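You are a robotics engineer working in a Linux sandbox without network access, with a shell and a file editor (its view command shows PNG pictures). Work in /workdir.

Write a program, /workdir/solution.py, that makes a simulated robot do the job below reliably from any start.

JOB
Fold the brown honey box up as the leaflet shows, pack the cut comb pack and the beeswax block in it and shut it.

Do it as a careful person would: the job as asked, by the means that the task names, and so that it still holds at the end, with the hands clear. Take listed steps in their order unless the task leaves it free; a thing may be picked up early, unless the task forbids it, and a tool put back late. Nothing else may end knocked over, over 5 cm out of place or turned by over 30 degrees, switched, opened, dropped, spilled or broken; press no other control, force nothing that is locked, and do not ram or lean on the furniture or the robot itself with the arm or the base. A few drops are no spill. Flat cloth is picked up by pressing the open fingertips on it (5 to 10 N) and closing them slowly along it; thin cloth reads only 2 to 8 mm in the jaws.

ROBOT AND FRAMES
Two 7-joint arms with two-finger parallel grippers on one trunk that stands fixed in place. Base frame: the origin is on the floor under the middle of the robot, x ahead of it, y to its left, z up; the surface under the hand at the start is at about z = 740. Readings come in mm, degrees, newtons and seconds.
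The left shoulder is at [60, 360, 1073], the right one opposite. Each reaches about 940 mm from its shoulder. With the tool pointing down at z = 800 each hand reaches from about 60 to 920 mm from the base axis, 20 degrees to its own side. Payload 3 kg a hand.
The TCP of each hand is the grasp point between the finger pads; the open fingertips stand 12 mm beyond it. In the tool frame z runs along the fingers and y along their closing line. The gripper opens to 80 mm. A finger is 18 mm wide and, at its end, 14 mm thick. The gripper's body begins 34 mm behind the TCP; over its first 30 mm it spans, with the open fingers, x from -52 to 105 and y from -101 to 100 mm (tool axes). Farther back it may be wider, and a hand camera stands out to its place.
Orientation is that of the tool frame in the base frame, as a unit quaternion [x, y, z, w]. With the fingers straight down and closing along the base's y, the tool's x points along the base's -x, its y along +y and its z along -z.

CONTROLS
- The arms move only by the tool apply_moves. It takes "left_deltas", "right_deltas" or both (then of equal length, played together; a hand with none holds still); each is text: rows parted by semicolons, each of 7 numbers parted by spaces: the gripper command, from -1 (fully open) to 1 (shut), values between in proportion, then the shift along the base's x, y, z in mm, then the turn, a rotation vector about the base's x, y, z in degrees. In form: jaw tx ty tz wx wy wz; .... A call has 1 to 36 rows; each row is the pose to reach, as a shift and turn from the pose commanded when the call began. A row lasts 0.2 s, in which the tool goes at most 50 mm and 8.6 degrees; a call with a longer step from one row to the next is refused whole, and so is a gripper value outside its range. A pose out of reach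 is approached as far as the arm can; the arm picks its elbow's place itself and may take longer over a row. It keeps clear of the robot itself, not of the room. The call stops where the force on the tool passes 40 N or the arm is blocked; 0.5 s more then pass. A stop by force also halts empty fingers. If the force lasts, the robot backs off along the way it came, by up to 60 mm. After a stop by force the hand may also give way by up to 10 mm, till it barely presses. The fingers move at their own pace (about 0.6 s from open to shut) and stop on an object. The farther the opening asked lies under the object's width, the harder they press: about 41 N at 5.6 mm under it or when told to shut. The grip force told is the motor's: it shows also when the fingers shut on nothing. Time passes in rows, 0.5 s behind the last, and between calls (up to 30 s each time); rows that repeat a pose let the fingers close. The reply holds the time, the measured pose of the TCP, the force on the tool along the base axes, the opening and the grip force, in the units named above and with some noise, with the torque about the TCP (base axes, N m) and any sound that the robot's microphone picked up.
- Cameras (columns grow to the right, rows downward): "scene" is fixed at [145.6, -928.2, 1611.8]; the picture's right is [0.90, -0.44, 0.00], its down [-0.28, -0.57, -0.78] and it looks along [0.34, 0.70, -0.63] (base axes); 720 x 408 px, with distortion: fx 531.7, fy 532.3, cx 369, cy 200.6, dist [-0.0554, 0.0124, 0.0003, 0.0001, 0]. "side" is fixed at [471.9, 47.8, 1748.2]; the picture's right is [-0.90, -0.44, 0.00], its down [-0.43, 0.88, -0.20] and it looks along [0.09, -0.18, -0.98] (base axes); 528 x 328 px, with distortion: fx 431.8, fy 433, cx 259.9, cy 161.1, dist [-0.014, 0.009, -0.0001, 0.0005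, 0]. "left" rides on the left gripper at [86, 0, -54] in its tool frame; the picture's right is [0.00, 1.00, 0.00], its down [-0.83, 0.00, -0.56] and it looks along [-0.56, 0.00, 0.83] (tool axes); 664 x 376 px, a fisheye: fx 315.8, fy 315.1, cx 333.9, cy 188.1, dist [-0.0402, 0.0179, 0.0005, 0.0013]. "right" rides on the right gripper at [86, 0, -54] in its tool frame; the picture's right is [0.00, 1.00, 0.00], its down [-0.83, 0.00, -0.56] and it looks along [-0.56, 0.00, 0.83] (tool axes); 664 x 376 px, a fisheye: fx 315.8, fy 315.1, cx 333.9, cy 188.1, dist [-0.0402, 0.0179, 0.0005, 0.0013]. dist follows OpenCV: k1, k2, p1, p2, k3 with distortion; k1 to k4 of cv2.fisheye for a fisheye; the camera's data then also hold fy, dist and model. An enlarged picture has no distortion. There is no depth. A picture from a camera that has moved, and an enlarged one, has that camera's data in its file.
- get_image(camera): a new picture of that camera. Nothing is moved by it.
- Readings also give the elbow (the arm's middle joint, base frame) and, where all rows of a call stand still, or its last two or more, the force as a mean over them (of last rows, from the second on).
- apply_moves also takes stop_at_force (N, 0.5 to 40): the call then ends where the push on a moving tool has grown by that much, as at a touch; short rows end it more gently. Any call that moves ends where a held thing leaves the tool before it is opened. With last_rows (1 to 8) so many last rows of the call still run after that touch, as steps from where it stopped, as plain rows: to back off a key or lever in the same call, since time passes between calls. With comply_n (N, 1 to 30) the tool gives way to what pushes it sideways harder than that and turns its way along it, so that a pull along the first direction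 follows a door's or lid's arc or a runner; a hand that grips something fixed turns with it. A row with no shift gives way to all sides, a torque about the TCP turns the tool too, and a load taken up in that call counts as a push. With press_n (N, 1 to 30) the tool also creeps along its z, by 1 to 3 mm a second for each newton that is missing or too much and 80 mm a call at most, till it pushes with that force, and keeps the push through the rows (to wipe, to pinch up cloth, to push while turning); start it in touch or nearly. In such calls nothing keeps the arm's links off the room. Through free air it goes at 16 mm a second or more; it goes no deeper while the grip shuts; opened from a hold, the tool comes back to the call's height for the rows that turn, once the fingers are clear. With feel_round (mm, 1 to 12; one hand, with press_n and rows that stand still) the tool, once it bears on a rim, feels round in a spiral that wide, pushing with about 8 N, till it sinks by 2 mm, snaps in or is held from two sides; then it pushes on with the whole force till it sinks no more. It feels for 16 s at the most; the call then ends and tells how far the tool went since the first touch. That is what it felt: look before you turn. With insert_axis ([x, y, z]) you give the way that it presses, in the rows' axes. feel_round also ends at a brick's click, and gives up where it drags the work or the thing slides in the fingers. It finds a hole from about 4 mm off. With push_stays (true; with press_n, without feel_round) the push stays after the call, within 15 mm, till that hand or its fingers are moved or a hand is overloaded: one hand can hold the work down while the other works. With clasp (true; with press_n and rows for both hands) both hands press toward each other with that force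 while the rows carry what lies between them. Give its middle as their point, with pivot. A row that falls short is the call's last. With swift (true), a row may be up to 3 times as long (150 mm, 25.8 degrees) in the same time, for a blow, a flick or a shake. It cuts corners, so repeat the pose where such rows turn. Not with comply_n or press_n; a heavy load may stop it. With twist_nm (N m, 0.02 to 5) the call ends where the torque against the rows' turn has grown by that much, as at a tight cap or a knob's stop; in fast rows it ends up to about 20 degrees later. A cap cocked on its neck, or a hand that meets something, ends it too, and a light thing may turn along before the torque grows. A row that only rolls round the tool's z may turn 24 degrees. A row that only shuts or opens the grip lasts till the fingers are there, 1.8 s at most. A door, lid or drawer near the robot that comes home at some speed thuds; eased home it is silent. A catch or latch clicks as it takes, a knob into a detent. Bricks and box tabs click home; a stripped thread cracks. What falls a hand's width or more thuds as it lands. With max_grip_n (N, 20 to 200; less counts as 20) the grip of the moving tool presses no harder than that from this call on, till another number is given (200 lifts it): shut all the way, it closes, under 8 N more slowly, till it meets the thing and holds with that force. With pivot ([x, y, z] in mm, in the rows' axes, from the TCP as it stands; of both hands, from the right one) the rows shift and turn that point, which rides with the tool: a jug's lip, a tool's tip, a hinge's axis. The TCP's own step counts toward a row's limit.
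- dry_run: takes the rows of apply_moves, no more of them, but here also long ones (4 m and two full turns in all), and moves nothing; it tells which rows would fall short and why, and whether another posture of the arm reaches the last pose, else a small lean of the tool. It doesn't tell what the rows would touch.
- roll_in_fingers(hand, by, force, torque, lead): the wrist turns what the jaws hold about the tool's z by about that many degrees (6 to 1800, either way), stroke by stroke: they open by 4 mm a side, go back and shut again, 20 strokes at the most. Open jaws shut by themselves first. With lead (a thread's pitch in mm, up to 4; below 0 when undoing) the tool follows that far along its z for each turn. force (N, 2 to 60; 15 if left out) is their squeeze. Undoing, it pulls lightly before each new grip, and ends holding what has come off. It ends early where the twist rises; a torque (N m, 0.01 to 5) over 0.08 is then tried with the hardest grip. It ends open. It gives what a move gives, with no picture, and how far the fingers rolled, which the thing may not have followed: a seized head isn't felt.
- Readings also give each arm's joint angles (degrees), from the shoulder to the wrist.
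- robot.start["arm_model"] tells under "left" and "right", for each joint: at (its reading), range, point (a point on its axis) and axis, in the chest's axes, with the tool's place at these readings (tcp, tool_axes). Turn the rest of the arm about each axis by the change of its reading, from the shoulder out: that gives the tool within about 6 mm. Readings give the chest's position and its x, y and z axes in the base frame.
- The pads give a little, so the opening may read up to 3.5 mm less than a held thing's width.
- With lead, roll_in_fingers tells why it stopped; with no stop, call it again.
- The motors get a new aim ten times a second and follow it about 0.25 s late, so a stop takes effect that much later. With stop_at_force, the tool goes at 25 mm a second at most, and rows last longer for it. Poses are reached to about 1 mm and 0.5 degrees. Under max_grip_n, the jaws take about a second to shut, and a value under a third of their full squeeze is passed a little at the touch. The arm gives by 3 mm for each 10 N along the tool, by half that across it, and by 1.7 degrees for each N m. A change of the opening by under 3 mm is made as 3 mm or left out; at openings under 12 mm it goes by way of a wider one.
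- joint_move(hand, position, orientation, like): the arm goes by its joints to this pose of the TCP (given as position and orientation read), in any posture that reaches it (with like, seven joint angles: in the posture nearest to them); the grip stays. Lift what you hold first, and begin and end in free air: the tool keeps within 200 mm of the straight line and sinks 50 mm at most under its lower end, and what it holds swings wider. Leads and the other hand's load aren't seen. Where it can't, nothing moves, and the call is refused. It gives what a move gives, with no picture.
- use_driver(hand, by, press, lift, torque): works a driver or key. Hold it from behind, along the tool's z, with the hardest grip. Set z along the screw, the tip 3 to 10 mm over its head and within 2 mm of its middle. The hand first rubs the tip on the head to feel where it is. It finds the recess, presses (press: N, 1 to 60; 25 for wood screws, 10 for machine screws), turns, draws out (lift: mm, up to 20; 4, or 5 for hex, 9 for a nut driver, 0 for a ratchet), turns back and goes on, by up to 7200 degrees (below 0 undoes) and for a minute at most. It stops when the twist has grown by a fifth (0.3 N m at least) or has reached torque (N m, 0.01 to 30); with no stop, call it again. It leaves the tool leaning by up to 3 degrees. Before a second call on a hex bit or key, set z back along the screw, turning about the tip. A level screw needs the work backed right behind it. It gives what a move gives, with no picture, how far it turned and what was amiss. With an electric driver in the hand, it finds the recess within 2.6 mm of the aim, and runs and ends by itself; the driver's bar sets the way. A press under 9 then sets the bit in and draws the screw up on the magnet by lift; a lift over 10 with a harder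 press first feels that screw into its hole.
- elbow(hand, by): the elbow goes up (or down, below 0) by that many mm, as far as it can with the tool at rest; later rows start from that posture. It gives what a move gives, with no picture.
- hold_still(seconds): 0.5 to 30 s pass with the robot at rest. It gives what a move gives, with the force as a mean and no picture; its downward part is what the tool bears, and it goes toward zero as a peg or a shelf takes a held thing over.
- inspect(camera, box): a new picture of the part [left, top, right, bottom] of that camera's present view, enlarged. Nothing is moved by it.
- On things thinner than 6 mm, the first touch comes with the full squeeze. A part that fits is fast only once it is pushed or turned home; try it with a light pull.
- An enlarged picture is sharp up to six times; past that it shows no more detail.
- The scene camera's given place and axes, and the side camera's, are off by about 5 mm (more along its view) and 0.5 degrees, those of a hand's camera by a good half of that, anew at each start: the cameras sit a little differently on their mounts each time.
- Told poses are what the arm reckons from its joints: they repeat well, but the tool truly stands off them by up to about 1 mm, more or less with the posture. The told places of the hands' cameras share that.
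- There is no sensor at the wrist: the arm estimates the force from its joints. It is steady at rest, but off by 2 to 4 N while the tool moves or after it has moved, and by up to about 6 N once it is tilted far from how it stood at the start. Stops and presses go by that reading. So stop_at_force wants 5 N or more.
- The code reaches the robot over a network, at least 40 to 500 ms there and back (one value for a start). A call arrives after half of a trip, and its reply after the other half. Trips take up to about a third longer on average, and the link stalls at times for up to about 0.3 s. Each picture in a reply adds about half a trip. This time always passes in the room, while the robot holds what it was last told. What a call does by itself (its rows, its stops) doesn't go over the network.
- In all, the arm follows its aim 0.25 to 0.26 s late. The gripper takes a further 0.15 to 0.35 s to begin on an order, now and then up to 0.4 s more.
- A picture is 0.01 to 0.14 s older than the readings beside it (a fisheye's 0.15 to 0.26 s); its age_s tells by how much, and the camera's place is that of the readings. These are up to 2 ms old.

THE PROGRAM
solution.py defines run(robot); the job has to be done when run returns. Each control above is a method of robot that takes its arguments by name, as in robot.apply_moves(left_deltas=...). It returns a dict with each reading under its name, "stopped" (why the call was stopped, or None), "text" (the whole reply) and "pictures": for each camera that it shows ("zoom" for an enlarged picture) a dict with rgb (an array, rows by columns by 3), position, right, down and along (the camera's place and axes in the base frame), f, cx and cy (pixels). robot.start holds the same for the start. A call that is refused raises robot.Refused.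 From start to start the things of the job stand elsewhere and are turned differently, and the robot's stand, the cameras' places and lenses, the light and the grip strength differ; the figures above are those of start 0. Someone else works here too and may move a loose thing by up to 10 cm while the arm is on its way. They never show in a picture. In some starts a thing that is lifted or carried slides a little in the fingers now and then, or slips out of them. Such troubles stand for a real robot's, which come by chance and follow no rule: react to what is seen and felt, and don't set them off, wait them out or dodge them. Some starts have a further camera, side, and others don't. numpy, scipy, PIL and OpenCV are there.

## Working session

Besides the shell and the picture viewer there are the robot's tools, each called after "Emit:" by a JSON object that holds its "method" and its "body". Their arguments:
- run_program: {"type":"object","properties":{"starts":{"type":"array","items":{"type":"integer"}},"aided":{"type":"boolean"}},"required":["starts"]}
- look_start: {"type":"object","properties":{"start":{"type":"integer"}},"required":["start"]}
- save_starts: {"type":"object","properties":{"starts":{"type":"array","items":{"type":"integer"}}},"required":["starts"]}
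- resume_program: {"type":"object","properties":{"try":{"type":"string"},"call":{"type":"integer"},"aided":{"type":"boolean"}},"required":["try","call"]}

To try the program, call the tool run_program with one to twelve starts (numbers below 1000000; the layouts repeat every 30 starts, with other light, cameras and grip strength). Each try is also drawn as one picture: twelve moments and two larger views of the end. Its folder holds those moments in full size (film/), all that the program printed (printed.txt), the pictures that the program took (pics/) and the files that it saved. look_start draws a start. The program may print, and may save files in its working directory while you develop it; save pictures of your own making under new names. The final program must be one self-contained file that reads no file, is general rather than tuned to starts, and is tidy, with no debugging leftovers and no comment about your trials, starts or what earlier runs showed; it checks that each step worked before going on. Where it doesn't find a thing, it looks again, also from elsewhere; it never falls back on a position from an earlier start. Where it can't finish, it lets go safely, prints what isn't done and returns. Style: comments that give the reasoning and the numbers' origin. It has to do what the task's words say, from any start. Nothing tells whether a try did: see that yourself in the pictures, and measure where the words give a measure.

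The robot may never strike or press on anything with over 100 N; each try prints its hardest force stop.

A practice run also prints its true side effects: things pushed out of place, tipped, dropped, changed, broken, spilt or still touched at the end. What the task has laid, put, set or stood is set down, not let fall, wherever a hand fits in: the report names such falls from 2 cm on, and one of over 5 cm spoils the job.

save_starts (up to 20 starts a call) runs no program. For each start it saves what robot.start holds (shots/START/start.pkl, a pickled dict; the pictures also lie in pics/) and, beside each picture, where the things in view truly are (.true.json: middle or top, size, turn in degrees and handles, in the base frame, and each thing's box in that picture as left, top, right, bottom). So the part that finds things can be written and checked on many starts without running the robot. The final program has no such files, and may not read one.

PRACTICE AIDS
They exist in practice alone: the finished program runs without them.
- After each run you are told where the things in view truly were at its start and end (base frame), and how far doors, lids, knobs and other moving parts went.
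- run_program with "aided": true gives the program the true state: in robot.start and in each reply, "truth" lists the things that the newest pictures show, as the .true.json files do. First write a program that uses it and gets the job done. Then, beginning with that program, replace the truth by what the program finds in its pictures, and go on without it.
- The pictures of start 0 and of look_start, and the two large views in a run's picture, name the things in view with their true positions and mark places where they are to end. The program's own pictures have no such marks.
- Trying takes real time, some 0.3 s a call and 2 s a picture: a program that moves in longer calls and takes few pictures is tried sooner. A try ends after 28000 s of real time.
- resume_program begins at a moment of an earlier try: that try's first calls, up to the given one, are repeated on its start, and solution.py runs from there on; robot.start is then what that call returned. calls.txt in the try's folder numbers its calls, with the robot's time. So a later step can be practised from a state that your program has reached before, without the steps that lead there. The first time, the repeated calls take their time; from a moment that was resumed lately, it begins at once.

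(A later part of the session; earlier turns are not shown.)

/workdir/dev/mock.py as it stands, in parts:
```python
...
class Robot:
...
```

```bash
                    return box.tip(sign * x, end * y, z, -90, gap=0)

                def pushing(angle):
                    # The fingers' inner corner leads up to square, their outer corner after that.
                    cos, sin = cs(angle)
                    radius = length - np.interp(angle, [0, 60, 90, 91, 120], [14, 12, 12, 28, 16])
                    x = np.interp(angle, [0, 90, 150], [82, 80, 83]) - radius * sin + CARD / 2 * cos
                    return at(x + (20 if angle <= 90 else -20), EAR_Y + radius * cos + CARD / 2 * sin + 9.5)

                self.move("right", at(116, EAR_Y + length - 4.5, 65), at(116, EAR_Y + length - 4.5), mm=25)
                self.move("right", *map(pushing, (0, 15, 30, 45, 60, 75, 90, 91, 105, 120, 132, 145)), mm=5)
                self.wait(4)
                clear = shifted(pushing(145), box.vector(-sign * 22, end * 6))
                self.move("right", clear, shifted(clear, 49 * UP), mm=10)
                self.state[name] = spring_back(145)
            self.lift_off("left")
            self.move("left", REST["left"])
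            recheck()

        def recheck():
            self.look_over("right", 10, *names.values())

        self.repeat("folding the ears in", lambda: min(self.state[name] for name in names.values()) > 65, act, recheck)

    # Steps 4 and 5: the double front wall.

    def raise_front(self):
        """Gets under the front edge with the shut fingers and sweeps the wall up and its end over the ears."""
        box = self.box

        def pushing(y, z, lean):
            return box.tip(0, y, z, -90, lean, 0, corner=-1)

        self.move("right", pushing(-170, 90, 10), pushing(-170, 12, 14), mm=25)
        self.move("left", *(box.tip(0, 42, z, 90, 12, 50) for z in (80, 12)), mm=25)
        self.move("left", box.tip(0, 42, -4, 90, 12), mm=1.3)
        self.move("right", *(pushing(*step) for step in (
            (-155, 10, 14), (-143, 16, 14), (-130, 30, 16), (-112, 48, 20), (-90, 58, 22), (-62, 63, 22),
            (-42, 62, 22), (-28, 55, 20), (-20, 46, 18))), mm=5)
        self.wait(6)
        self.move("right", pushing(-35, 70, 20), pushing(-80, 90, 20), pushing(-120, 100, 10), mm=8)
        self.lift_off("left", 85)
        self.move("left", REST["left"])
        self.state.update({"front wall": 60, "wall top": 26, "inner wall": 28})

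    def lock_front(self):
        """Rolls the inner wall down between the fingers and presses its tabs into the slots. True if both click."""
        box = self.box

        def pinch(y, z, tilt, gap, asked=None, lean=0):
            # y and z place the lower edge of the pad inside the box; tilt leans the hand back over the outer one.
            rotation = turn(box.vector(1, 0), tilt) @ box.tool(-180, lean)
            middle = box.point(0, *([y, z] - gap / 2 * cs(tilt)))
            return middle - TIP * rotation[:, 2], rotation, gap if asked is None else asked

        self.move("right", pinch(-110, 130, 0, 40))
        self.hold_down(160)
        self.move("right", pinch(-105, 66, 30, 40))
        self.move("right", *(pinch(*step) for step in ((-70, 68, 30, 40), (-50, 68, 30, 40), (-35, 66, 30, 40))), mm=4)
        for step in ((-27, 61, 28, 40), (-24, 51, 22, 40), (-24, 42, 17, 40), (-25, 33, 13, 40), (-30, 25, 8, 34),
                     (-36, 19, 5, 28), (-45, 14, 2, 19), (-50, 17, 0, 13, 12)):
            self.move("right", pinch(*step), mm=3)
        # Leaning sideways brings the palm onto the wall's top, while the pads keep the tabs over their slots.
        self.move("right", pinch(-50, 17, 0, 13, 12, -20), deg=4)
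        for z in (12, 10, 8, 6):
            self.move("right", pinch(-50, z, 0, 13, 12, -20), mm=1)
            if self.arms.push("right") > 12:
                break
        position, rotation, _ = pinch(-53.3, z, 0, 9.5, lean=-20)
        heard = self.move("right", (position, rotation, 0), max_grip_n=20)
        for step in range(1, 7):
            heard += self.move("right", (position - 0.5 * step * UP, turn(box.vector(0, 1), 2 * step) @ rotation, 0), deg=1)
            if self.arms.push("right") > 27:
                break
        heard += self.move("right", shifted(self.arms.aim["right"], 0, gap=20), max_grip_n=200)
        heard += self.move("right", pinch(-43, 25, 0, 30, lean=-30), pinch(-43, 90, 0, 30), mm=10)
        self.lift_off("left")
        self.move("left", REST["left"])
        self.state.update({"front wall": 90, "wall top": 82, "inner wall": 98})
        return heard.count("click") >= 2

    def fold_front(self):
        clicked = False

        def recheck():
            self.look_over("right", -20, "front wall")

        def act():
            nonlocal clicked
            if self.state["front wall"] < 40:
                self.raise_front()
            else:
                clicked = self.lock_front()
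            recheck()
            if self.state["front wall"] < 80 and self.state["wall top"] > 60:   # the wall has unrolled again
                self.state.update({"wall top": 30, "inner wall": 65})
                recheck()

        self.repeat("locking the front wall", lambda: clicked and self.state["front wall"] > 84, act, recheck, tries=5)

    # Step 7: the lid's wings and flap.

    def fold_lid_part(self, name, goal, least):
        """Creases a wing or the flap, with the lid lying on the table, so that it comes to rest near goal."""
        last = (goal - 5) / 0.6 + (10 if name != "flap" else 11)

        def crease():
            if name == "flap":
                return Crease(self.box, 0, FLAP_Y, (0, 1), 180, 34)
            sign = 1 if name == "right wing" else -1
            return Crease(self.box, sign * WING_X, 172, (sign, 0), 90, 35)

        def recheck():
            self.look_over("left", 130, name)

        def act():
            nonlocal last
            angle = self.state[name]
            self.move("left", crease().tips(40, 110, 80))
            if angle < 12:
                self.stroke("left", crease(), angle if angle > 5 else 0, 42, 34, 30, 0.5)
                self.state[name] = spring_back(42)
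                self.look("left", name)
                return
            # On the wings the hand stays close and flat, or its body would push the other wing down.
            self.stroke("left", crease(), angle, last, *((52, 30) if name == "flap" else (46, 26)), hold=4)
            self.state[name] = goal
            recheck()
            last = min(164, last + max(goal - self.state[name], 0) / 0.6)

        recheck()
        self.repeat(f"folding the {name}", lambda: self.state[name] > least, act, recheck, tries=6)
E
cat > src/e_shut.py <<'E'


# ---------------------------------------------------------------------------------------------- lid and packing

class Packer(Folder):
    """Raises the lid, packs the goods and shuts the box."""

    def front_hold(self, z):
        """The right fingertips over the front wall, the hand leaning well away from the lid's path."""
        return self.box.tip(0, -58, z, -90, 44, 40, corner=1)

    def hold_front(self):
        self.move("right", self.front_hold(100), self.front_hold(51))
        self.move("right", self.front_hold(41), mm=1.3)

    def behind_lid(self, y, z, lean):
        return self.box.tip(0, y, z, 90, lean, 0, corner=-1)

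    def pushing_lid(self, angle):
        """The shut left fingers on the lid's outside, with the lid at that angle to the table (180 is shut).

        The back wall is the softer crease and takes four fifths of the turn until it meets the ears."""
        lean = np.interp(angle, [20, 45, 100, 150], [25, 35, 30, 40])
        hinge = [HALF_Y, CARD / 2] + WALL * cs(min(90, 0.82 * angle))
        outside = cs(angle - 90)
        if angle < 90 - lean:   # the lid's far edge rides on the fingers' back
            tip = hinge + LID * cs(angle) - np.interp(angle, [15, 45], [22, 38]) * cs(90 - lean)
        else:                   # past square to the fingers, their other edge is the one that touches
            tip = hinge + np.interp(angle, [55, 110], [75, 70]) * cs(angle)
            tip += outside * 2 * CORNER * max(cs(angle + lean - 180)[1] * (angle > 180 - lean), 0)
        return self.behind_lid(*(tip + CARD / 2 * outside), lean)

    def start_back_wall(self):
        """Lifts the lid by a wing, as one stiff piece with the back wall, so that the lower crease gives first."""
        box = self.box

        def handle(angle, height=17, gap=None):
            raised = turn(box.vector(1, 0), angle)
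            rotation = raised @ box.tool(90, 28)
            tips = box.point(0, HALF_Y, CARD / 2) + raised @ box.vector(WING_X, WALL + 62, height)
            return tips - TIP * rotation[:, 2], rotation, gap

        self.move("left", handle(0, 90, 30))
        self.hold_front()
        self.move("left", handle(0), mm=8)
        self.move("left", handle(0, gap=0), max_grip_n=40)
        self.move("left", *map(handle, steps(0, 48, 3)))    # any higher and the arms would meet
        self.wait(1)
        self.move("left", *map(handle, steps(48, 18, 4)))
        self.move("left", handle(18, gap=25), max_grip_n=200)
        self.move("left", handle(18, 70), mm=8)
        self.move("left", self.behind_lid(290, 150, 20))
        self.move("right", self.front_hold(100), mm=15)
        self.state["back wall"] = 17

    def stand_back_wall(self):
        """Pushes the lid up from behind until the back wall stands against the ears; it springs back to half way."""
        self.move("left", self.behind_lid(290, 100, 20))
        self.hold_front()
        self.move("left", self.behind_lid(255, 18, 24), self.pushing_lid(15), mm=10)
        self.move("left", *map(self.pushing_lid, (30, 45, 55, 65, 80, 95, 110)), mm=4)
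        self.wait(1)
        self.move("left", *map(self.pushing_lid, (95, 80, 65, 55, 45)), self.behind_lid(240, 80, 25),
                  self.behind_lid(290, 150, 20), mm=10)
        self.move("right", self.front_hold(100), mm=15)
        self.state.update({"back wall": 44, "lid": 6})

    def fold_back_wall(self):
        def recheck():
            self.move("left", REST["left"])
            self.look_over("right", 50, "back wall")

        def act():
            if self.state["back wall"] < 12:
                self.start_back_wall()
            else:
                self.stand_back_wall()
            recheck()

        self.repeat("raising the back wall", lambda: self.state["back wall"] > 35, act, recheck, tries=4)

    def in_box(self, name):
        """Where one of the goods lies in the box, as X, Y and turn from along Y; None if it is not there."""
        box = self.box
        view = self.view("right", viewpoint(box.point(0, 10), box.yaw - 90, 260, -20))
        self.match([view], [])
        place = find_block(name, [view], CARD)
        if place is None or np.any(np.abs(self.box.local(place.origin)[:2]) > [HALF_X, HALF_Y]):
            return None
        return (*self.box.local(place.origin)[:2], wrap(place.yaw - self.box.yaw - 90, 180))

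    def put_in(self, name, place, x, z):
        """Takes one of the goods over the front wall and lets go at X = x with the fingertips at height z."""
        place = self.grasp("right", name, place)
        box = self.box
        low, high = GRIP_Z + 12, GRIP_Z + 52
        self.carry("right", name, place.tip(0, 0, low, 0), place.tip(-110, 0, low, 0), box.tip(x, -150, low, -90))
        self.carry("right", name, box.tip(x, -125, high, -90), box.tip(x, 4, high, -90), mm=25)
        self.carry("right", name, box.tip(x, 4, z + 5, -90), mm=6)
        self.move("right", box.tip(x, 4, z, -90), mm=1.5)
        self.move("right", box.tip(x, 4, z, -90, gap=self.arms.gap("right") + 4), max_grip_n=200)
        self.move("right", box.tip(x, 4, 60, -90), mm=6)

    def pack(self, name, place, x, z):
        lying = None

        def act():
            nonlocal lying
            self.put_in(name, place, x, z)
            recheck()

        def recheck():
            nonlocal lying, place
            lying = self.in_box(name)
            if lying is None:
                place = self.locate(name)
                self.move("left", REST["left"])

        self.repeat(f"packing the {name}", lambda: lying is not None, act, recheck, tries=4)
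        return lying

    def pack_goods(self, places):
        """Both lie lengthwise along Y. The walls leave the fingers no room to set the comb down far to the side,
        so it is pushed there; the wax is let go with the fingertips just over the comb, 12 mm above the bottom."""
        self.pack("comb pack", places["comb pack"], -15, GRIP_Z + CARD + 0.5)

        def pushing(x, z):
            return self.box.tip(x, 4, z, -90, gap=0)

        self.move("right", pushing(38, 90), pushing(38, 60))
        self.move("right", pushing(38, 12), mm=8)
        self.move("right", pushing(4, 12), mm=3)
        self.move("right", pushing(12, 14), pushing(12, 100), mm=15)
        self.in_box("comb pack")
        self.pack("wax block", places["wax block"], 21, CARD + GOODS["comb pack"][2] + 1)

    def close_lid(self):
        """Step 8. The left hand swings the lid over while the right one bends the flap in behind the front wall."""
        def guiding(y, z, lean=30):
            return self.box.tip(0, y, z, -90, lean, 40, corner=-1)

        def tucking(lid, flap, radius=25):
            # The fingertips' edge on the flap's outside, never so low that the fingers meet the front wall.
            y, z = [HALF_Y, CARD / 2 + WALL] + LID * cs(lid) + radius * cs(lid + flap) + CARD / 2 * cs(lid + flap - 90)
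            return guiding(y, max(z, 54.5))

        self.move("left", self.behind_lid(290, 150, 25))
        self.hold_front()
        self.move("left", self.behind_lid(240, 80, 25), self.pushing_lid(45), mm=15)
        self.move("left", *map(self.pushing_lid, (60, 75, 90, 105, 120, 135, 145)), mm=4)
        self.move("right", self.front_hold(50), guiding(-85, 64, 44), guiding(-85, 85), mm=4)
        self.move("left", self.pushing_lid(153), mm=2)
        self.state.update({"back wall": 88, "lid": 65})
        self.match([self.view("right")], [])
        self.move("right", *(tucking(153, flap) for flap in (55, 75, 90, 106)), mm=2)
        down = ((157, 25), (161, 25), (164, 21), (167, 16))
        self.move_both({"left": [self.pushing_lid(lid) for lid, _ in down],
                        "right": [tucking(lid, 104, radius) for lid, radius in down]}, mm=1.5)
        self.move("right", guiding(-80, 58), mm=3)
        for lid in (172, 176, 179, 182, 185):
            self.move("left", self.pushing_lid(lid), mm=2)
            if self.arms.push("left") > 18:
                break
        self.wait(10)   # lets the lid's creases set
        self.move("left", shifted(self.arms.aim["left"], 10 * UP), mm=2)
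        self.move_both({"left": [shifted(self.arms.aim["left"], self.box.vector(0, 40, 60))], "right": [guiding(-110, 110)]}, mm=15)
        self.state.update({"back wall": 88, "lid": 92, "flap": 87})

    def shut(self):
        def recheck():
            self.move("left", AWAY["left"])
            self.look("right", "lid", "back wall", at=viewpoint(self.box.point(0, 0, 20), self.box.yaw - 170, 260, 15))

        def act():
            self.close_lid()
            self.wait(5)
            recheck()

        self.repeat("shutting the lid", lambda: self.state["back wall"] + self.state["lid"] > 175, act, recheck)


def run(robot):
    job = Packer(robot)
    places = {}

    def set_up():
        job.survey()
        # The hands need 165 mm of table before the box's middle and 205 mm of air behind it.
        work = Frame(min(max(470, job.near + 165), job.far - 205), -45, 0)
        for name, offset in (("wax block", 65), ("comb pack", -65)):
            places[name] = job.park(name, work.origin[0] + offset)
        places["first side"] = job.bring_blank(work)

    def fold_sides():
        job.fold_side(places["first side"])
        job.fold_side(-places["first side"])

    def fold_ears():
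        job.lift_front_edge()
        job.fold_ears(-1)
        job.fold_ears(1)

    def crease_lid():
        job.move("right", REST["right"])
        for name, goal, least in (("right wing", 92, 86), ("left wing", 92, 86), ("right wing", 92, 86), ("flap", 73, 64)):
            job.fold_lid_part(name, goal, least)

    plan = [("clear the work place", set_up), ("fold the sides up", fold_sides), ("fold the ears in", fold_ears),
            ("roll and lock the front wall", job.fold_front), ("crease the wings and the flap", crease_lid),
            ("raise the back wall", job.fold_back_wall), ("pack the goods", lambda: job.pack_goods(places)),
            ("shut the lid", job.shut)]
    try:
        while plan:
            plan[0][1]()
            plan.pop(0)
        print("The box is folded, packed and shut.")
    except Trouble as trouble:
        print(f"Stopped: {trouble}. Not done: {', '.join(name for name, _ in plan)}.")
    try:
        job.withdraw()
    except Trouble as trouble:
        print(f"The hands could not be drawn clear: {trouble}.")
E
cat >> dev/log.py <<'E'
TN = {n: n.replace('wing', 'lid wing').replace('flap', 'lid flap') for n in CREASES}
def errs(s):
    out = 'SEE %.1f %.1f y%.1f ' % tuple(s.state[k] for k in PLACE)
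    if 'brown honey box' in TRUTH:
        B = true_frame(); out += 'err(%.1f %.1f %.1f) ' % (*B.local(s.box.origin)[:2], wrap(s.box.yaw - B.yaw))
    return out + ' '.join('%s=%.0f/%s' % (''.join(w[0] for w in TN[n].split()), s.state[n], '%.0f' % TRUTH[TN[n]]['now'] if TN[n] in TRUTH else '?') for n in CREASES if abs(s.state[n]) > 2 or abs(TRUTH.get(TN[n], {}).get('now', 0)) > 2)
_fit = fit_box; AG = []
def fit_box(*a, **k):
    r = _fit(*a, **k); AG.append('%.2f' % r[2]); return r
_match = Bench.match
def match(s, views, loose):
    AG.clear(); before = dict(s.state); r = _match(s, views, loose); log('   ', errs(s), 'ag', *AG, r)
    pickle.dump((s.arms.n, before, loose, dict(s.state), s.mounts, len(views)), open('looks.pkl', 'ab')); return r
Bench.match = match
_survey = Bench.survey
def survey(s):
    s.arms.job = s; note_truth(s.arms.robot.start); _survey(s); log('   ', errs(s), 'ag', *AG, s.mounts, 'near far', s.near, s.far)
Bench.survey = survey
_find = find_block
def find_block(name, views, floor=0.0):
    F = _find(name, views, floor); t = TRUTH.get({'comb pack': 'cut comb pack', 'wax block': 'beeswax block'}[name])
    log('    FIND', name, F and (F.origin[:2], round(F.yaw)), *(('err', F.origin[:2] - t['centre'][:2], round(wrap(F.yaw - t['yaw'], 180), 1)) if F and t else ())); return F
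_run = run
def run(robot):
    try: _run(robot)
    except Exception as e: print('ERR', repr(e)[:200], [f.lineno for f in traceback.extract_tb(e.__traceback__)])
E
cat > mkd <<'E'
#!/bin/bash
cat src/[a-e]_*.py dev/log.py "$@" > solution.py
E
chmod +x mkd; ./mkd; python3 dev/mock.py 5; wc solution.py
```

```text
setting the wax block aside: no grip on the wax block
setting the wax block aside: no grip on the wax block
setting the wax block aside: no grip on the wax block
setting the wax block aside: no grip on the wax block
setting the wax block aside: no grip on the wax block
setting the wax block aside: no grip on the wax block
Stopped: no success with setting the wax block aside. Not done: clear the work place, fold the sides up, fold the ears in, roll and lock the front wall, crease the wings and the flap, raise the back wall, pack the goods, shut the lid.
 1312  8381 66631 solution.py
```

```bash
cd /workdir && wc -l src/*.py dev/*.py
cat > dev/smoke.py <<'E'
import sys,os,runpy,numpy as np
sys.path.insert(0,'/workdir/dev'); from mock import Robot
os.makedirs('/tmp/mock',exist_ok=True); os.chdir('/tmp/mock'); open('log.txt','w')
G={'__name__':'x'}; exec(compile(open('/workdir/solution.py').read(),'solution.py','exec'),G)
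Frame,Arms,Bench=G['Frame'],G['Arms'],G['Bench']
r=Robot(int(sys.argv[1]) if len(sys.argv)>1 else 5); T={t['name']:t for t in r.truth}
W={'comb pack':Frame(*T['cut comb pack']['centre'][:2],T['cut comb pack']['yaw']),'wax block':Frame(*T['beeswax block']['centre'][:2],T['beeswax block']['yaw'])}
held={}; am=r.apply_moves; job=[]
def apply_moves(**k):
    o=am(**k); o['text']='heard: click, click'
    for h in('left','right'):
        p=np.array(o[h+'_position']); g=o[h+'_finger_gap']; o[h+'_finger_force']=5
        if h in held:
            W[held[h]]=Frame(*p[:2],-90)
            if g>40: del held[h]
        for n,F in W.items():
            if g<1 and np.linalg.norm(F.origin[:2]-p[:2])<5 and p[2]<775 and 'max_grip_n' in k: held[h]=n
        if h in held: o[h+'_finger_gap']=G['GOODS'][held[h]][1]
        elif g<1: o[h+'_finger_gap']=3 if k.get('max_grip_n')==20 else 0
    return o
r.apply_moves=apply_moves
G['find_block']=lambda n,v,floor=0:W[n]
b=T['brown honey box']; G['find_blank']=lambda v:dict(x=b['centre'][0],y=b['centre'][1],yaw=b['yaw'])
G['fit_box']=lambda v,s,sp,m=None:(s,m,1.0); G['climb']=lambda v,l,g,p,s,m:s
G['run'](r); print('time',r.st['time_s'],'calls',len(open('log.txt').readlines()))
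E
./mkd; python3 dev/smoke.py 5; python3 dev/smoke.py 13
```

```text
  148 src/a_core.py
  291 src/b_vision.py
  221 src/c_job.py
  364 src/d_fold.py
  222 src/e_shut.py
   38 dev/g1.py
   66 dev/log.py
   19 dev/mock.py
 1369 total
The box is folded, packed and shut.
time 760.2 calls 414
ERR TypeError("can't multiply sequence by non-int of type 'numpy.bool'") [1311, 1238, 1216, 825, 564, 816]
time 125.90000000000006 calls 87
```

```bash
cd /workdir && wc -l src/*.py dev/*.py && cat src/a_core.py src/b_vision.py
```

```text
  148 src/a_core.py
  291 src/b_vision.py
  221 src/c_job.py
  364 src/d_fold.py
  222 src/e_shut.py
   38 dev/g1.py
   66 dev/log.py
   19 dev/mock.py
   25 dev/smoke.py
 1394 total
"""Folds the honey box from its flat blank, packs the comb pack and the wax block in it and shuts it.

Lengths are in mm, angles in degrees, forces in N. Most places are given in the box's own frame: the
origin lies on the table under the middle of the bottom, Y runs towards the lid, X along the back wall.
A waypoint is (TCP position, tool rotation, finger gap), with a gap of None to leave the fingers alone.
"""
import cv2
import numpy as np
from scipy.optimize import brentq
from scipy.spatial.transform import Rotation

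HANDS = ("left", "right")
OUTWARD = {"left": 1, "right": -1}
UP = np.array([0.0, 0.0, 1.0])
TABLE = 740.0       # height of the table top
TIP = 12.3          # the fingertips stand this far beyond the TCP
FINGER = 14.0       # thickness of a fingertip along the closing line
CORNER = 9.0        # half the width of a fingertip
GIVE = 0.3          # the arm yields this many mm per N along the tool, so depth sets a pressing force


class Trouble(Exception):
    """A step cannot go on as planned."""


def cs(angle):
    return np.array([np.cos(np.radians(angle)), np.sin(np.radians(angle))])


def wrap(angle, period=360):
    return (angle + period / 2) % period - period / 2


def turn(axis, angle):
    """Rotation matrix about a unit axis."""
    return cv2.Rodrigues(np.asarray(axis, float) * np.radians(angle))[0]


def steps(first, last, step):
    """Values from just after first up to last, at most one step apart."""
    return np.linspace(first, last, int(abs(last - first) / step) + 2)[1:]


def shifted(waypoint, by, gap=None):
    return waypoint[0] + by, waypoint[1], gap


class Frame:
    """A place on the table and a turn about the vertical."""

    def __init__(self, x, y, yaw):
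        self.origin = np.array([x, y, TABLE], float)
        self.yaw = yaw
        self.axes = turn(UP, yaw)

    def vector(self, x, y, z=0.0):
        return self.axes @ [x, y, z]

    def point(self, x, y, z=0.0):
        return self.origin + self.vector(x, y, z)

    def local(self, point):
        return (point - self.origin) @ self.axes

    def tool(self, azimuth, lean=0.0):
        """Fingers down, the hand camera towards azimuth, the wrist leaning towards the camera's side."""
        return self.axes @ turn(UP, azimuth) @ turn([0, 1, 0], lean) @ np.diag([1.0, -1.0, -1.0])

    def tip(self, x, y, z, azimuth, lean=0.0, gap=None, corner=0):
        """Waypoint with the fingertips' middle at x, y, z; corner +1 or -1 puts their camera-side or far edge there."""
        rotation = self.tool(azimuth, lean)
        return self.point(x, y, z) - rotation @ [corner * CORNER, 0, TIP], rotation, gap


WORLD = Frame(0, 0, 0)


class Arms:
    """Moves the hands along waypoints and keeps the newest readings."""

    def __init__(self, robot):
        self.robot = robot
        self.readings = dict(robot.start)
        self.aim = {hand: (*self.pose(hand), self.gap(hand)) for hand in HANDS}

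    def pose(self, hand):
        return (np.array(self.readings[hand + "_position"], float),
                Rotation.from_quat(self.readings[hand + "_orientation"]).as_matrix())

    def gap(self, hand):
        return self.readings[hand + "_finger_gap"]

    def grip(self, hand):
        return self.readings[hand + "_finger_force"]

    def push(self, hand):
        """How hard the hand bears down."""
        return self.readings[hand + "_force"][2]

    def call(self, control, **arguments):
        try:
            reply = getattr(self.robot, control)(**arguments)
        except self.robot.Refused as refusal:
            raise Trouble(f"{control} was refused: {refusal}") from refusal
        self.readings.update(reply)
        return reply

    def wait(self, seconds):
        self.call("hold_still", seconds=seconds)

    def move(self, hand, *path, **options):
        return self.move_both({hand: path}, **options)

    def move_both(self, paths, mm=40, deg=8, **options):
        """Plays equally long paths together, at most mm and deg per row (0.2 s). Returns the replies' text."""
        rows = {hand: [self.aim[hand]] for hand in paths}
        for goals in zip(*paths.values()):
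            legs = [(rows[hand], rows[hand][-1], goal) for hand, goal in zip(paths, goals)]
            swings = [Rotation.from_matrix(goal[1] @ start[1].T).as_rotvec() for _, start, goal in legs]
            count = int(np.ceil(max(1.0, np.degrees(np.linalg.norm(swings, axis=1).max()) / deg,
                                    *(np.linalg.norm(goal[0] - start[0]) / mm for _, start, goal in legs)) - 1e-6))
            for (made, start, goal), swing in zip(legs, swings):
                gap = start[2] if goal[2] is None else goal[2]
                made += [(start[0] + t * (goal[0] - start[0]), cv2.Rodrigues(t * swing)[0] @ start[1], gap)
                         for t in np.arange(1, count + 1) / count]
        total = len(next(iter(rows.values())))
        return " ".join(self.send({hand: made[first:first + 36] for hand, made in rows.items()}, options)
                        for first in range(1, total, 36))

    def send(self, rows, options):
        deltas = {}
        for hand, made in rows.items():
            position, rotation, _ = self.aim[hand]
            deltas[hand + "_deltas"] = "; ".join(
                " ".join(f"{value:.3f}" for value in (
                    np.clip(1 - gap / 40, -1, 1), *(p - position),
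                    *Rotation.from_matrix(r @ rotation.T).as_rotvec(degrees=True)))
                for p, r, gap in made)
        reply = self.call("apply_moves", **deltas, **options)
        self.aim.update({hand: made[-1] for hand, made in rows.items()})
        short = [line for line in reply["text"].splitlines() if "out of reach" in line]
        # After a stop or a row that fell short, the robot counts from where the hand really is.
        for hand in HANDS:
            if reply["stopped"] or any(line.startswith(hand) for line in short):
                self.aim[hand] = (*self.pose(hand), self.aim[hand][2])
        if reply["stopped"] or short:
            raise Trouble(reply["stopped"] or short[0])
        return reply["text"]


# ---------------------------------------------------------------------------------------------- the blank

CARD = 3.0                                  # thickness of the card; the creases turn about its middle plane
HALF_X, HALF_Y, WALL = 76.5, 61.5, 43.1     # the bottom's creases and the height of the walls
EAR_Y, ROLL_Y, LID_Y, FLAP_Y, WING_X = 58.3, -108.0, 104.6, 217.5, 72.0     # the other creases, blank lying flat
LID = FLAP_Y - LID_Y
MIDDLE = 48.0       # Y of the flat blank's middle
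SWEEP = 215.0       # the flat blank's corners lie within this radius of its middle
SIDE_NAMES = {1: "right", -1: "left"}


def both_halves(*corners):
    return [(sign * x, y) for x, y in corners for sign in (1, -1)]


def panels():
    """name: (parent, a point of the crease, direction away from the crease, corners), traced from the flat blank."""
    found = {
        "bottom": (None, (0, 0), (0, 1), both_halves((HALF_X, -HALF_Y), (HALF_X, HALF_Y))),
        "front wall": ("bottom", (0, -HALF_Y), (0, -1), both_halves((78, -HALF_Y), (78, -104.6))),
        "wall top": ("front wall", (0, -104.6), (0, -1), both_halves((74, -104.6), (73.7, -111.3))),
        "inner wall": ("wall top", (0, -111.3), (0, -1), both_halves((73.7, -111.3), (70.8, -153))),
        "back wall": ("bottom", (0, HALF_Y), (0, 1), both_halves((76.3, HALF_Y), (76.3, LID_Y))),
        "lid": ("back wall", (0, LID_Y), (0, 1), both_halves((72.5, LID_Y), (72.5, FLAP_Y))),
        "flap": ("lid", (0, FLAP_Y), (0, 1), both_halves((67, FLAP_Y), (55.5, 251.5)))}
    for sign, side in SIDE_NAMES.items():
        for name, (parent, (x, y), (u, v), corners) in {
            "side": ("bottom", (HALF_X, 0), (1, 0), [(HALF_X, -59), (119.7, -59), (119.7, 59), (HALF_X, 59)]),
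            "front ear": (side + " side", (0, -EAR_Y), (0, -1),
                          [(79.7, -EAR_Y), (117.7, -EAR_Y), (117.7, -94.7), (107.5, -114.7), (79.7, -114.7)]),
            "back ear": (side + " side", (0, EAR_Y), (0, 1),
                         [(79.7, EAR_Y), (117.7, EAR_Y), (117.7, 88), (107.5, 108), (79.7, 108)]),
            "wing": ("lid", (WING_X, 0), (1, 0), [(WING_X, 109.5), (79, 111), (86, 115.5), (93, 123.5), (100.5, 135),
                                                  (107, 148), (107, 197), (WING_X, 210.5)]),
        }.items():
            found[f"{side} {name}"] = parent, (sign * x, y), (sign * u, v), [(sign * a, b) for a, b in corners]
    return found


def slab(corners, height):
    return np.array([(x, y, z) for z in (0.0, height) for x, y in corners])


PANELS = panels()
SLABS = {name: slab(panel[3], CARD) for name, panel in PANELS.items()}
CREASES = [name for name in PANELS if name != "bottom"]
PLACE = ["x", "y", "yaw"]
GOODS = {"comb pack": (82.0, 56.0, 20.0), "wax block": (80.0, 48.0, 17.0)}     # length, width, height


def frame_of(state):
    return Frame(state["x"], state["y"], state["yaw"])


def box_pieces(state):
    """Corners of every panel in the base frame. A state holds the box's place and the angle of each crease."""
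    frame = frame_of(state)
    placed = {"bottom": (frame.axes, frame.origin)}
    for name in CREASES:
        parent, (x, y), (u, v), _ = PANELS[name]
        axes, origin = placed[parent]
        pivot, folded = np.array([x, y, CARD / 2]), turn([v, -u, 0], state[name])
        placed[name] = axes @ folded, origin + axes @ (pivot - folded @ pivot)
    return [SLABS[name] @ axes.T + origin for name, (axes, origin) in placed.items()]


def block_pieces(name, floor):
    """The same for one of the goods, lying on a floor that high above the table."""
    length, width, height = GOODS[name]
    corners = slab(both_halves((length / 2, -width / 2), (length / 2, width / 2)), height) + floor * UP
    return lambda state: [corners @ frame_of(state).axes.T + frame_of(state).origin]


# ---------------------------------------------------------------------------------------------- vision

class View:
    """A hand camera's picture. Shapes are compared with it by the shadow they would cast on the table from the lens."""

    def __init__(self, picture, mount):
        self.picture = picture
        self.set_mount(mount)
        rgb = cv2.GaussianBlur(picture["rgb"].astype(np.float32), (0, 0), 0.8) + 1
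        # The green table serves as colour reference, which takes out the camera's cast and exposure.
        lit = rgb[rgb[..., 1] > 50]
        redness = lit[:, 0] / lit[:, 1]
        rgb /= np.median(lit[redness < np.percentile(redness, 10) + 0.06], axis=0)
        red, blue = np.log(rgb[..., 0] / rgb[..., 1]), np.log(rgb[..., 2] / rgb[..., 1])
        # Log colour ratios (red, blue) against the table: card (0.26, -0.11), wax and comb (0.3 to 0.4, -0.5),
        # the comb's label (0.16, -0.04) and 1.7 times as bright, the grey robot (0.13, 0.07).
        self.table = ((red < 0.08) & (np.abs(blue) < 0.12) & (rgb[..., 1] > 0.3)).astype(np.float32)
        self.card = ((red > 0.19) & (red < 0.42) & (blue > -0.28) & (blue < -0.03)).astype(np.float32)
        self.yellow = ((red > 0.18) & (blue < -0.28)).astype(np.float32)
        self.label = ((red > 0.1) & (red < 0.21) & (np.abs(blue + 0.06) < 0.09) & (rgb[..., 1] > 1.2)).astype(np.float32)
        self.warmth = rgb[..., 0] - rgb[..., 1]     # zero on the table, in shadow too, so edges are not biased

    def set_mount(self, mount):
        """Corrects the told camera pose by a shift (mm) and a turn (degrees) in the camera's own axes."""
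        told = np.column_stack([self.picture[axis] for axis in ("right", "down", "along")])
        self.position = self.picture["position"] + told @ mount[:3]
        self.axes = told @ cv2.Rodrigues(np.radians(mount[3:]))[0]

    def cast(self, points):
        rays = points - self.position
        return self.position[:2] + rays[..., :2] * (TABLE - self.position[2]) / np.minimum(rays[..., 2:], -1)

    def rays(self, xy, height=0.0):
        """Directions, in camera axes, to places at a height above the table."""
        return (np.concatenate([xy, np.full(xy.shape[:-1] + (1,), TABLE + height)], -1) - self.position) @ self.axes

    def sample(self, layer, xy, height=0.0):
        """Values of a picture layer at a 2-D array of places; zero outside the picture."""
        x, y, z = np.moveaxis(self.rays(xy, height), -1, 0)
        radius = np.hypot(x, y) + 1e-9
        angle = np.arctan2(radius, z)
        scale = angle * np.polyval([*self.picture["dist"][::-1], 1], angle ** 2) / radius
        columns = self.picture["cx"] + self.picture["f"] * x * scale
        rows = self.picture["cy"] + self.picture["fy"] * y * scale
        return cv2.remap(layer, columns.astype(np.float32), rows.astype(np.float32), cv2.INTER_LINEAR)


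class Grid:
    """A raster over a part of the table; its rows run along the base's y and its columns along x."""

    def __init__(self, low, high, cell):
        self.low, self.cell = np.asarray(low, float), cell
        self.xy = np.stack(np.meshgrid(*(np.arange(a, b, cell) for a, b in zip(low, high))), -1)

    def paint(self, shapes):
        mask = np.zeros(self.xy.shape[:2], np.uint8)
        for shape in shapes:
            corners = np.round((shape - self.low) / self.cell * 16).astype(np.int32)
            cv2.fillConvexPoly(mask, cv2.convexHull(corners), 1, shift=4)
        return mask


TABLE_GRID = Grid((150, -600), (950, 600), 4)


def best_match(layers, templates, period):
    """Slides and turns templates (convex shapes about the origin, one list per layer) over layers on TABLE_GRID.

    Returns the best place and the mean value of the layers under the templates there."""
    cell = TABLE_GRID.cell
    reach = cell * np.ceil(max(np.linalg.norm(shape, axis=1).max() for shapes in templates for shape in shapes) / cell)
    window = Grid((-reach, -reach), (reach + 1, reach + 1), cell)
    best = {}, -np.inf
    for yaw in range(0, period, 5):
        masks = [window.paint([shape @ turn(UP, yaw)[:2, :2].T for shape in shapes]).astype(np.float32)
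                 for shapes in templates]
        score = sum(cv2.filter2D(layer, -1, mask, borderType=cv2.BORDER_CONSTANT) for layer, mask in zip(layers, masks))
        score /= np.sum(masks)
        if score.max() > best[1]:
            x, y = TABLE_GRID.xy.reshape(-1, 2)[score.argmax()]
            best = {"x": x, "y": y, "yaw": wrap(yaw)}, score.max()
    return best


def climb(views, layers, grid, pieces, state, moves):
    """Changes one value after another, by the offsets in moves, so that the shape covers the most of the layers."""
    maps = [view.sample(layer, grid.xy) for view, layer in zip(views, layers)]

    def cover(trial):
        corners = pieces(trial)
        return sum(values[grid.paint([view.cast(piece) for piece in corners]) > 0].sum()
                   for view, values in zip(views, maps))

    for name, offsets in moves:
        state = max(({**state, name: state[name] + offset} for offset in sorted(offsets, key=abs)), key=cover)
    return state


def find_blank(views):
    """Rough place of the flat blank anywhere on the table, or None."""
    evidence = np.clip(sum(view.sample(view.card - view.table, TABLE_GRID.xy) for view in views), -1, 1)
    place, score = best_match([evidence], [[corners[:, :2] for corners in SLABS.values()]], 360)
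    return place if score > 0.6 else None


def find_block(name, views, floor=0.0):
    """Frame of one of the goods, its X along the long side, or None."""
    length, width, height = GOODS[name]

    def evidence(layer):
        return np.max([view.sample(getattr(view, layer), TABLE_GRID.xy, floor + height) for view in views], axis=0)

    def band(first, last):
        return np.array([(x, y) for x in (first, last) for y in (-width / 2 + 3, width / 2 - 3)])

    if name == "comb pack":     # orange ends, and a pale label across the middle 30 mm
        place, score = best_match([evidence("yellow"), evidence("label") - evidence("yellow")],
                                  [[band(-38, -19), band(19, 38)], [band(-11, 11)]], 180)
    else:
        place, score = best_match([evidence("yellow") - evidence("label")], [[band(3 - length / 2, length / 2 - 3)]], 180)
    if score < 0.7:
        return None
    grid = Grid((place["x"] - 90, place["y"] - 90), (place["x"] + 90, place["y"] + 90), 0.75)
    layers = [2 * np.maximum(view.yellow, view.label * (name == "comb pack")) - 1 for view in views]
    moves = [(key, step * np.arange(-3, 4)) for step in (2, 1, 0.4) for key in PLACE]
    return frame_of(climb(views, layers, grid, block_pieces(name, floor), place, moves))


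def outline(view, pieces):
    """Points on the rim of the pieces' joint shadow, as weights of the pieces' corners, and the outward normals."""
    shadows = [view.cast(piece) for piece in pieces]
    firsts = np.cumsum([0] + [len(piece) for piece in pieces])
    weights, normals, hulls = [], [], []
    for shadow, first in zip(shadows, firsts):
        ring = cv2.convexHull(shadow.astype(np.float32), returnPoints=False)[:, 0]
        sides = shadow[np.roll(ring, -1)] - shadow[ring]
        lengths = np.linalg.norm(sides, axis=1)
        outward = sides[:, ::-1] * [1, -1] / lengths[:, None]
        hulls.append((outward, (outward * shadow[ring]).sum(1)))
        for a, b, length, normal in zip(ring, np.roll(ring, -1), lengths, outward):
            for along in np.arange(2.5, length - 2, 4) / length:
                weight = np.zeros(firsts[-1])
                weight[[first + a, first + b]] = 1 - along, along
                weights.append(weight)
                normals.append(normal)
    weights, normals = np.array(weights), np.array(normals)
    points = view.cast(weights @ np.vstack(pieces))
    free = np.ones(len(points), bool)
    for margin in (0.2, 2.5, 5):    # also drops the rims of slits, which are too narrow to show the table
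        for outward, limits in hulls:
            free &= ((points + margin * normals) @ outward.T > limits).any(1)
    return weights[free], normals[free]


def find_edges(view, pieces, reach):
    """Searches across the expected rim for steps from card to table.

    Returns the rim points that found one (weights, normals), the rays to the steps, and how many points were in plain view."""
    weights, normals = outline(view, pieces)
    points = view.cast(weights @ np.vstack(pieces))
    pixel = np.linalg.norm(view.rays(points), axis=1) / view.picture["f"]      # mm on the table
    count = int(reach / np.median(pixel)) + 4
    offsets = np.arange(-count, count + 1) * pixel[:, None]
    lines = points[:, None] + offsets[..., None] * normals[:, None]
    across = normals[:, None, ::-1] * [1, -1]
    warmth = np.mean([view.sample(view.warmth, lines + side * across) for side in (-1.2, 0, 1.2)], axis=0)
    card, table = view.sample(view.card, lines) > 0.5, view.sample(view.table, lines) > 0.5
    drop = warmth[:, 2:-4] - warmth[:, 4:-2]
    is_step = (card[:, :-6] | card[:, 1:-5]) & table[:, 6:] & (drop > 0.05)
    is_step &= (drop >= np.roll(drop, 1, axis=1)) & (drop >= np.roll(drop, -1, axis=1))
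    is_step[:, [0, -1]] = False
    found = np.flatnonzero(is_step.any(1))
    nearest = np.where(is_step, np.abs(offsets[:, 3:-3]), np.inf).argmin(1)[found]
    before, peak, after = (drop[found, nearest + i] for i in (-1, 0, 1))
    distance = offsets[found, nearest + 3] + pixel[found] * 0.5 * (after - before) / (2 * peak - before - after + 1e-6)
    plain = (card | table)[:, [count - 3, count + 3]].all(1).sum()
    return weights[found], normals[found], view.rays(points[found] + distance[:, None] * normals[found]), plain


def fit_box(views, state, spread, mount=None):
    """Fits the values named in spread (their prior standard deviations) to the box's rim in the views.

    With a mount, the camera's six mount errors are fitted too. Returns the state, the mount and the share of
    the visible rim that agrees."""
    names = list(spread)
    prior = np.array([state[name] for name in names] + [0.0] * 6 * (mount is not None))
    sigma = np.array([*spread.values()] + [3, 3, 3, 0.3, 0.3, 0.3] * (mount is not None))     # as told of the mounts
    values = prior.copy()
    if mount is not None:
        values[-6:] = mount

    def pieces_for(trial):
        if mount is not None:
            for view in views:
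                view.set_mount(trial[-6:])
        return box_pieces({**state, **dict(zip(names, trial))})

    def misses(trial):
        corners = np.vstack(pieces_for(trial))
        return np.concatenate([
            ((view.cast(weights @ corners) - view.cast(view.position + rays @ view.axes.T)) * normals).sum(1)
            for view, (weights, normals, rays, _) in zip(views, edges)])

    for reach in (14, 10, 7, 5, 3, 2.5):
        pieces = pieces_for(values)
        edges = [find_edges(view, pieces, reach) for view in views]
        miss = misses(values)
        slopes = np.column_stack([(misses(values + 0.05 * unit) - miss) / 0.05 for unit in np.eye(len(values))])
        change = np.zeros(len(values))
        for scale in reach / np.array([2, 3, 4, 4]):    # robust least squares: far-off edges lose their weight
            weighted = slopes.T / (1 + ((miss + slopes @ change) / scale) ** 2) ** 2
            change = -np.linalg.solve(weighted @ slopes + np.diag(sigma ** -2.0),
                                      weighted @ miss + (values - prior) / sigma ** 2)
        values = values + change
    agreeing = np.sum(np.abs(misses(values)) < 1.5) / max(sum(edge[3] for edge in edges), 40)
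    return {**state, **dict(zip(names, values))}, values[-6:] if mount is not None else None, agreeing
```

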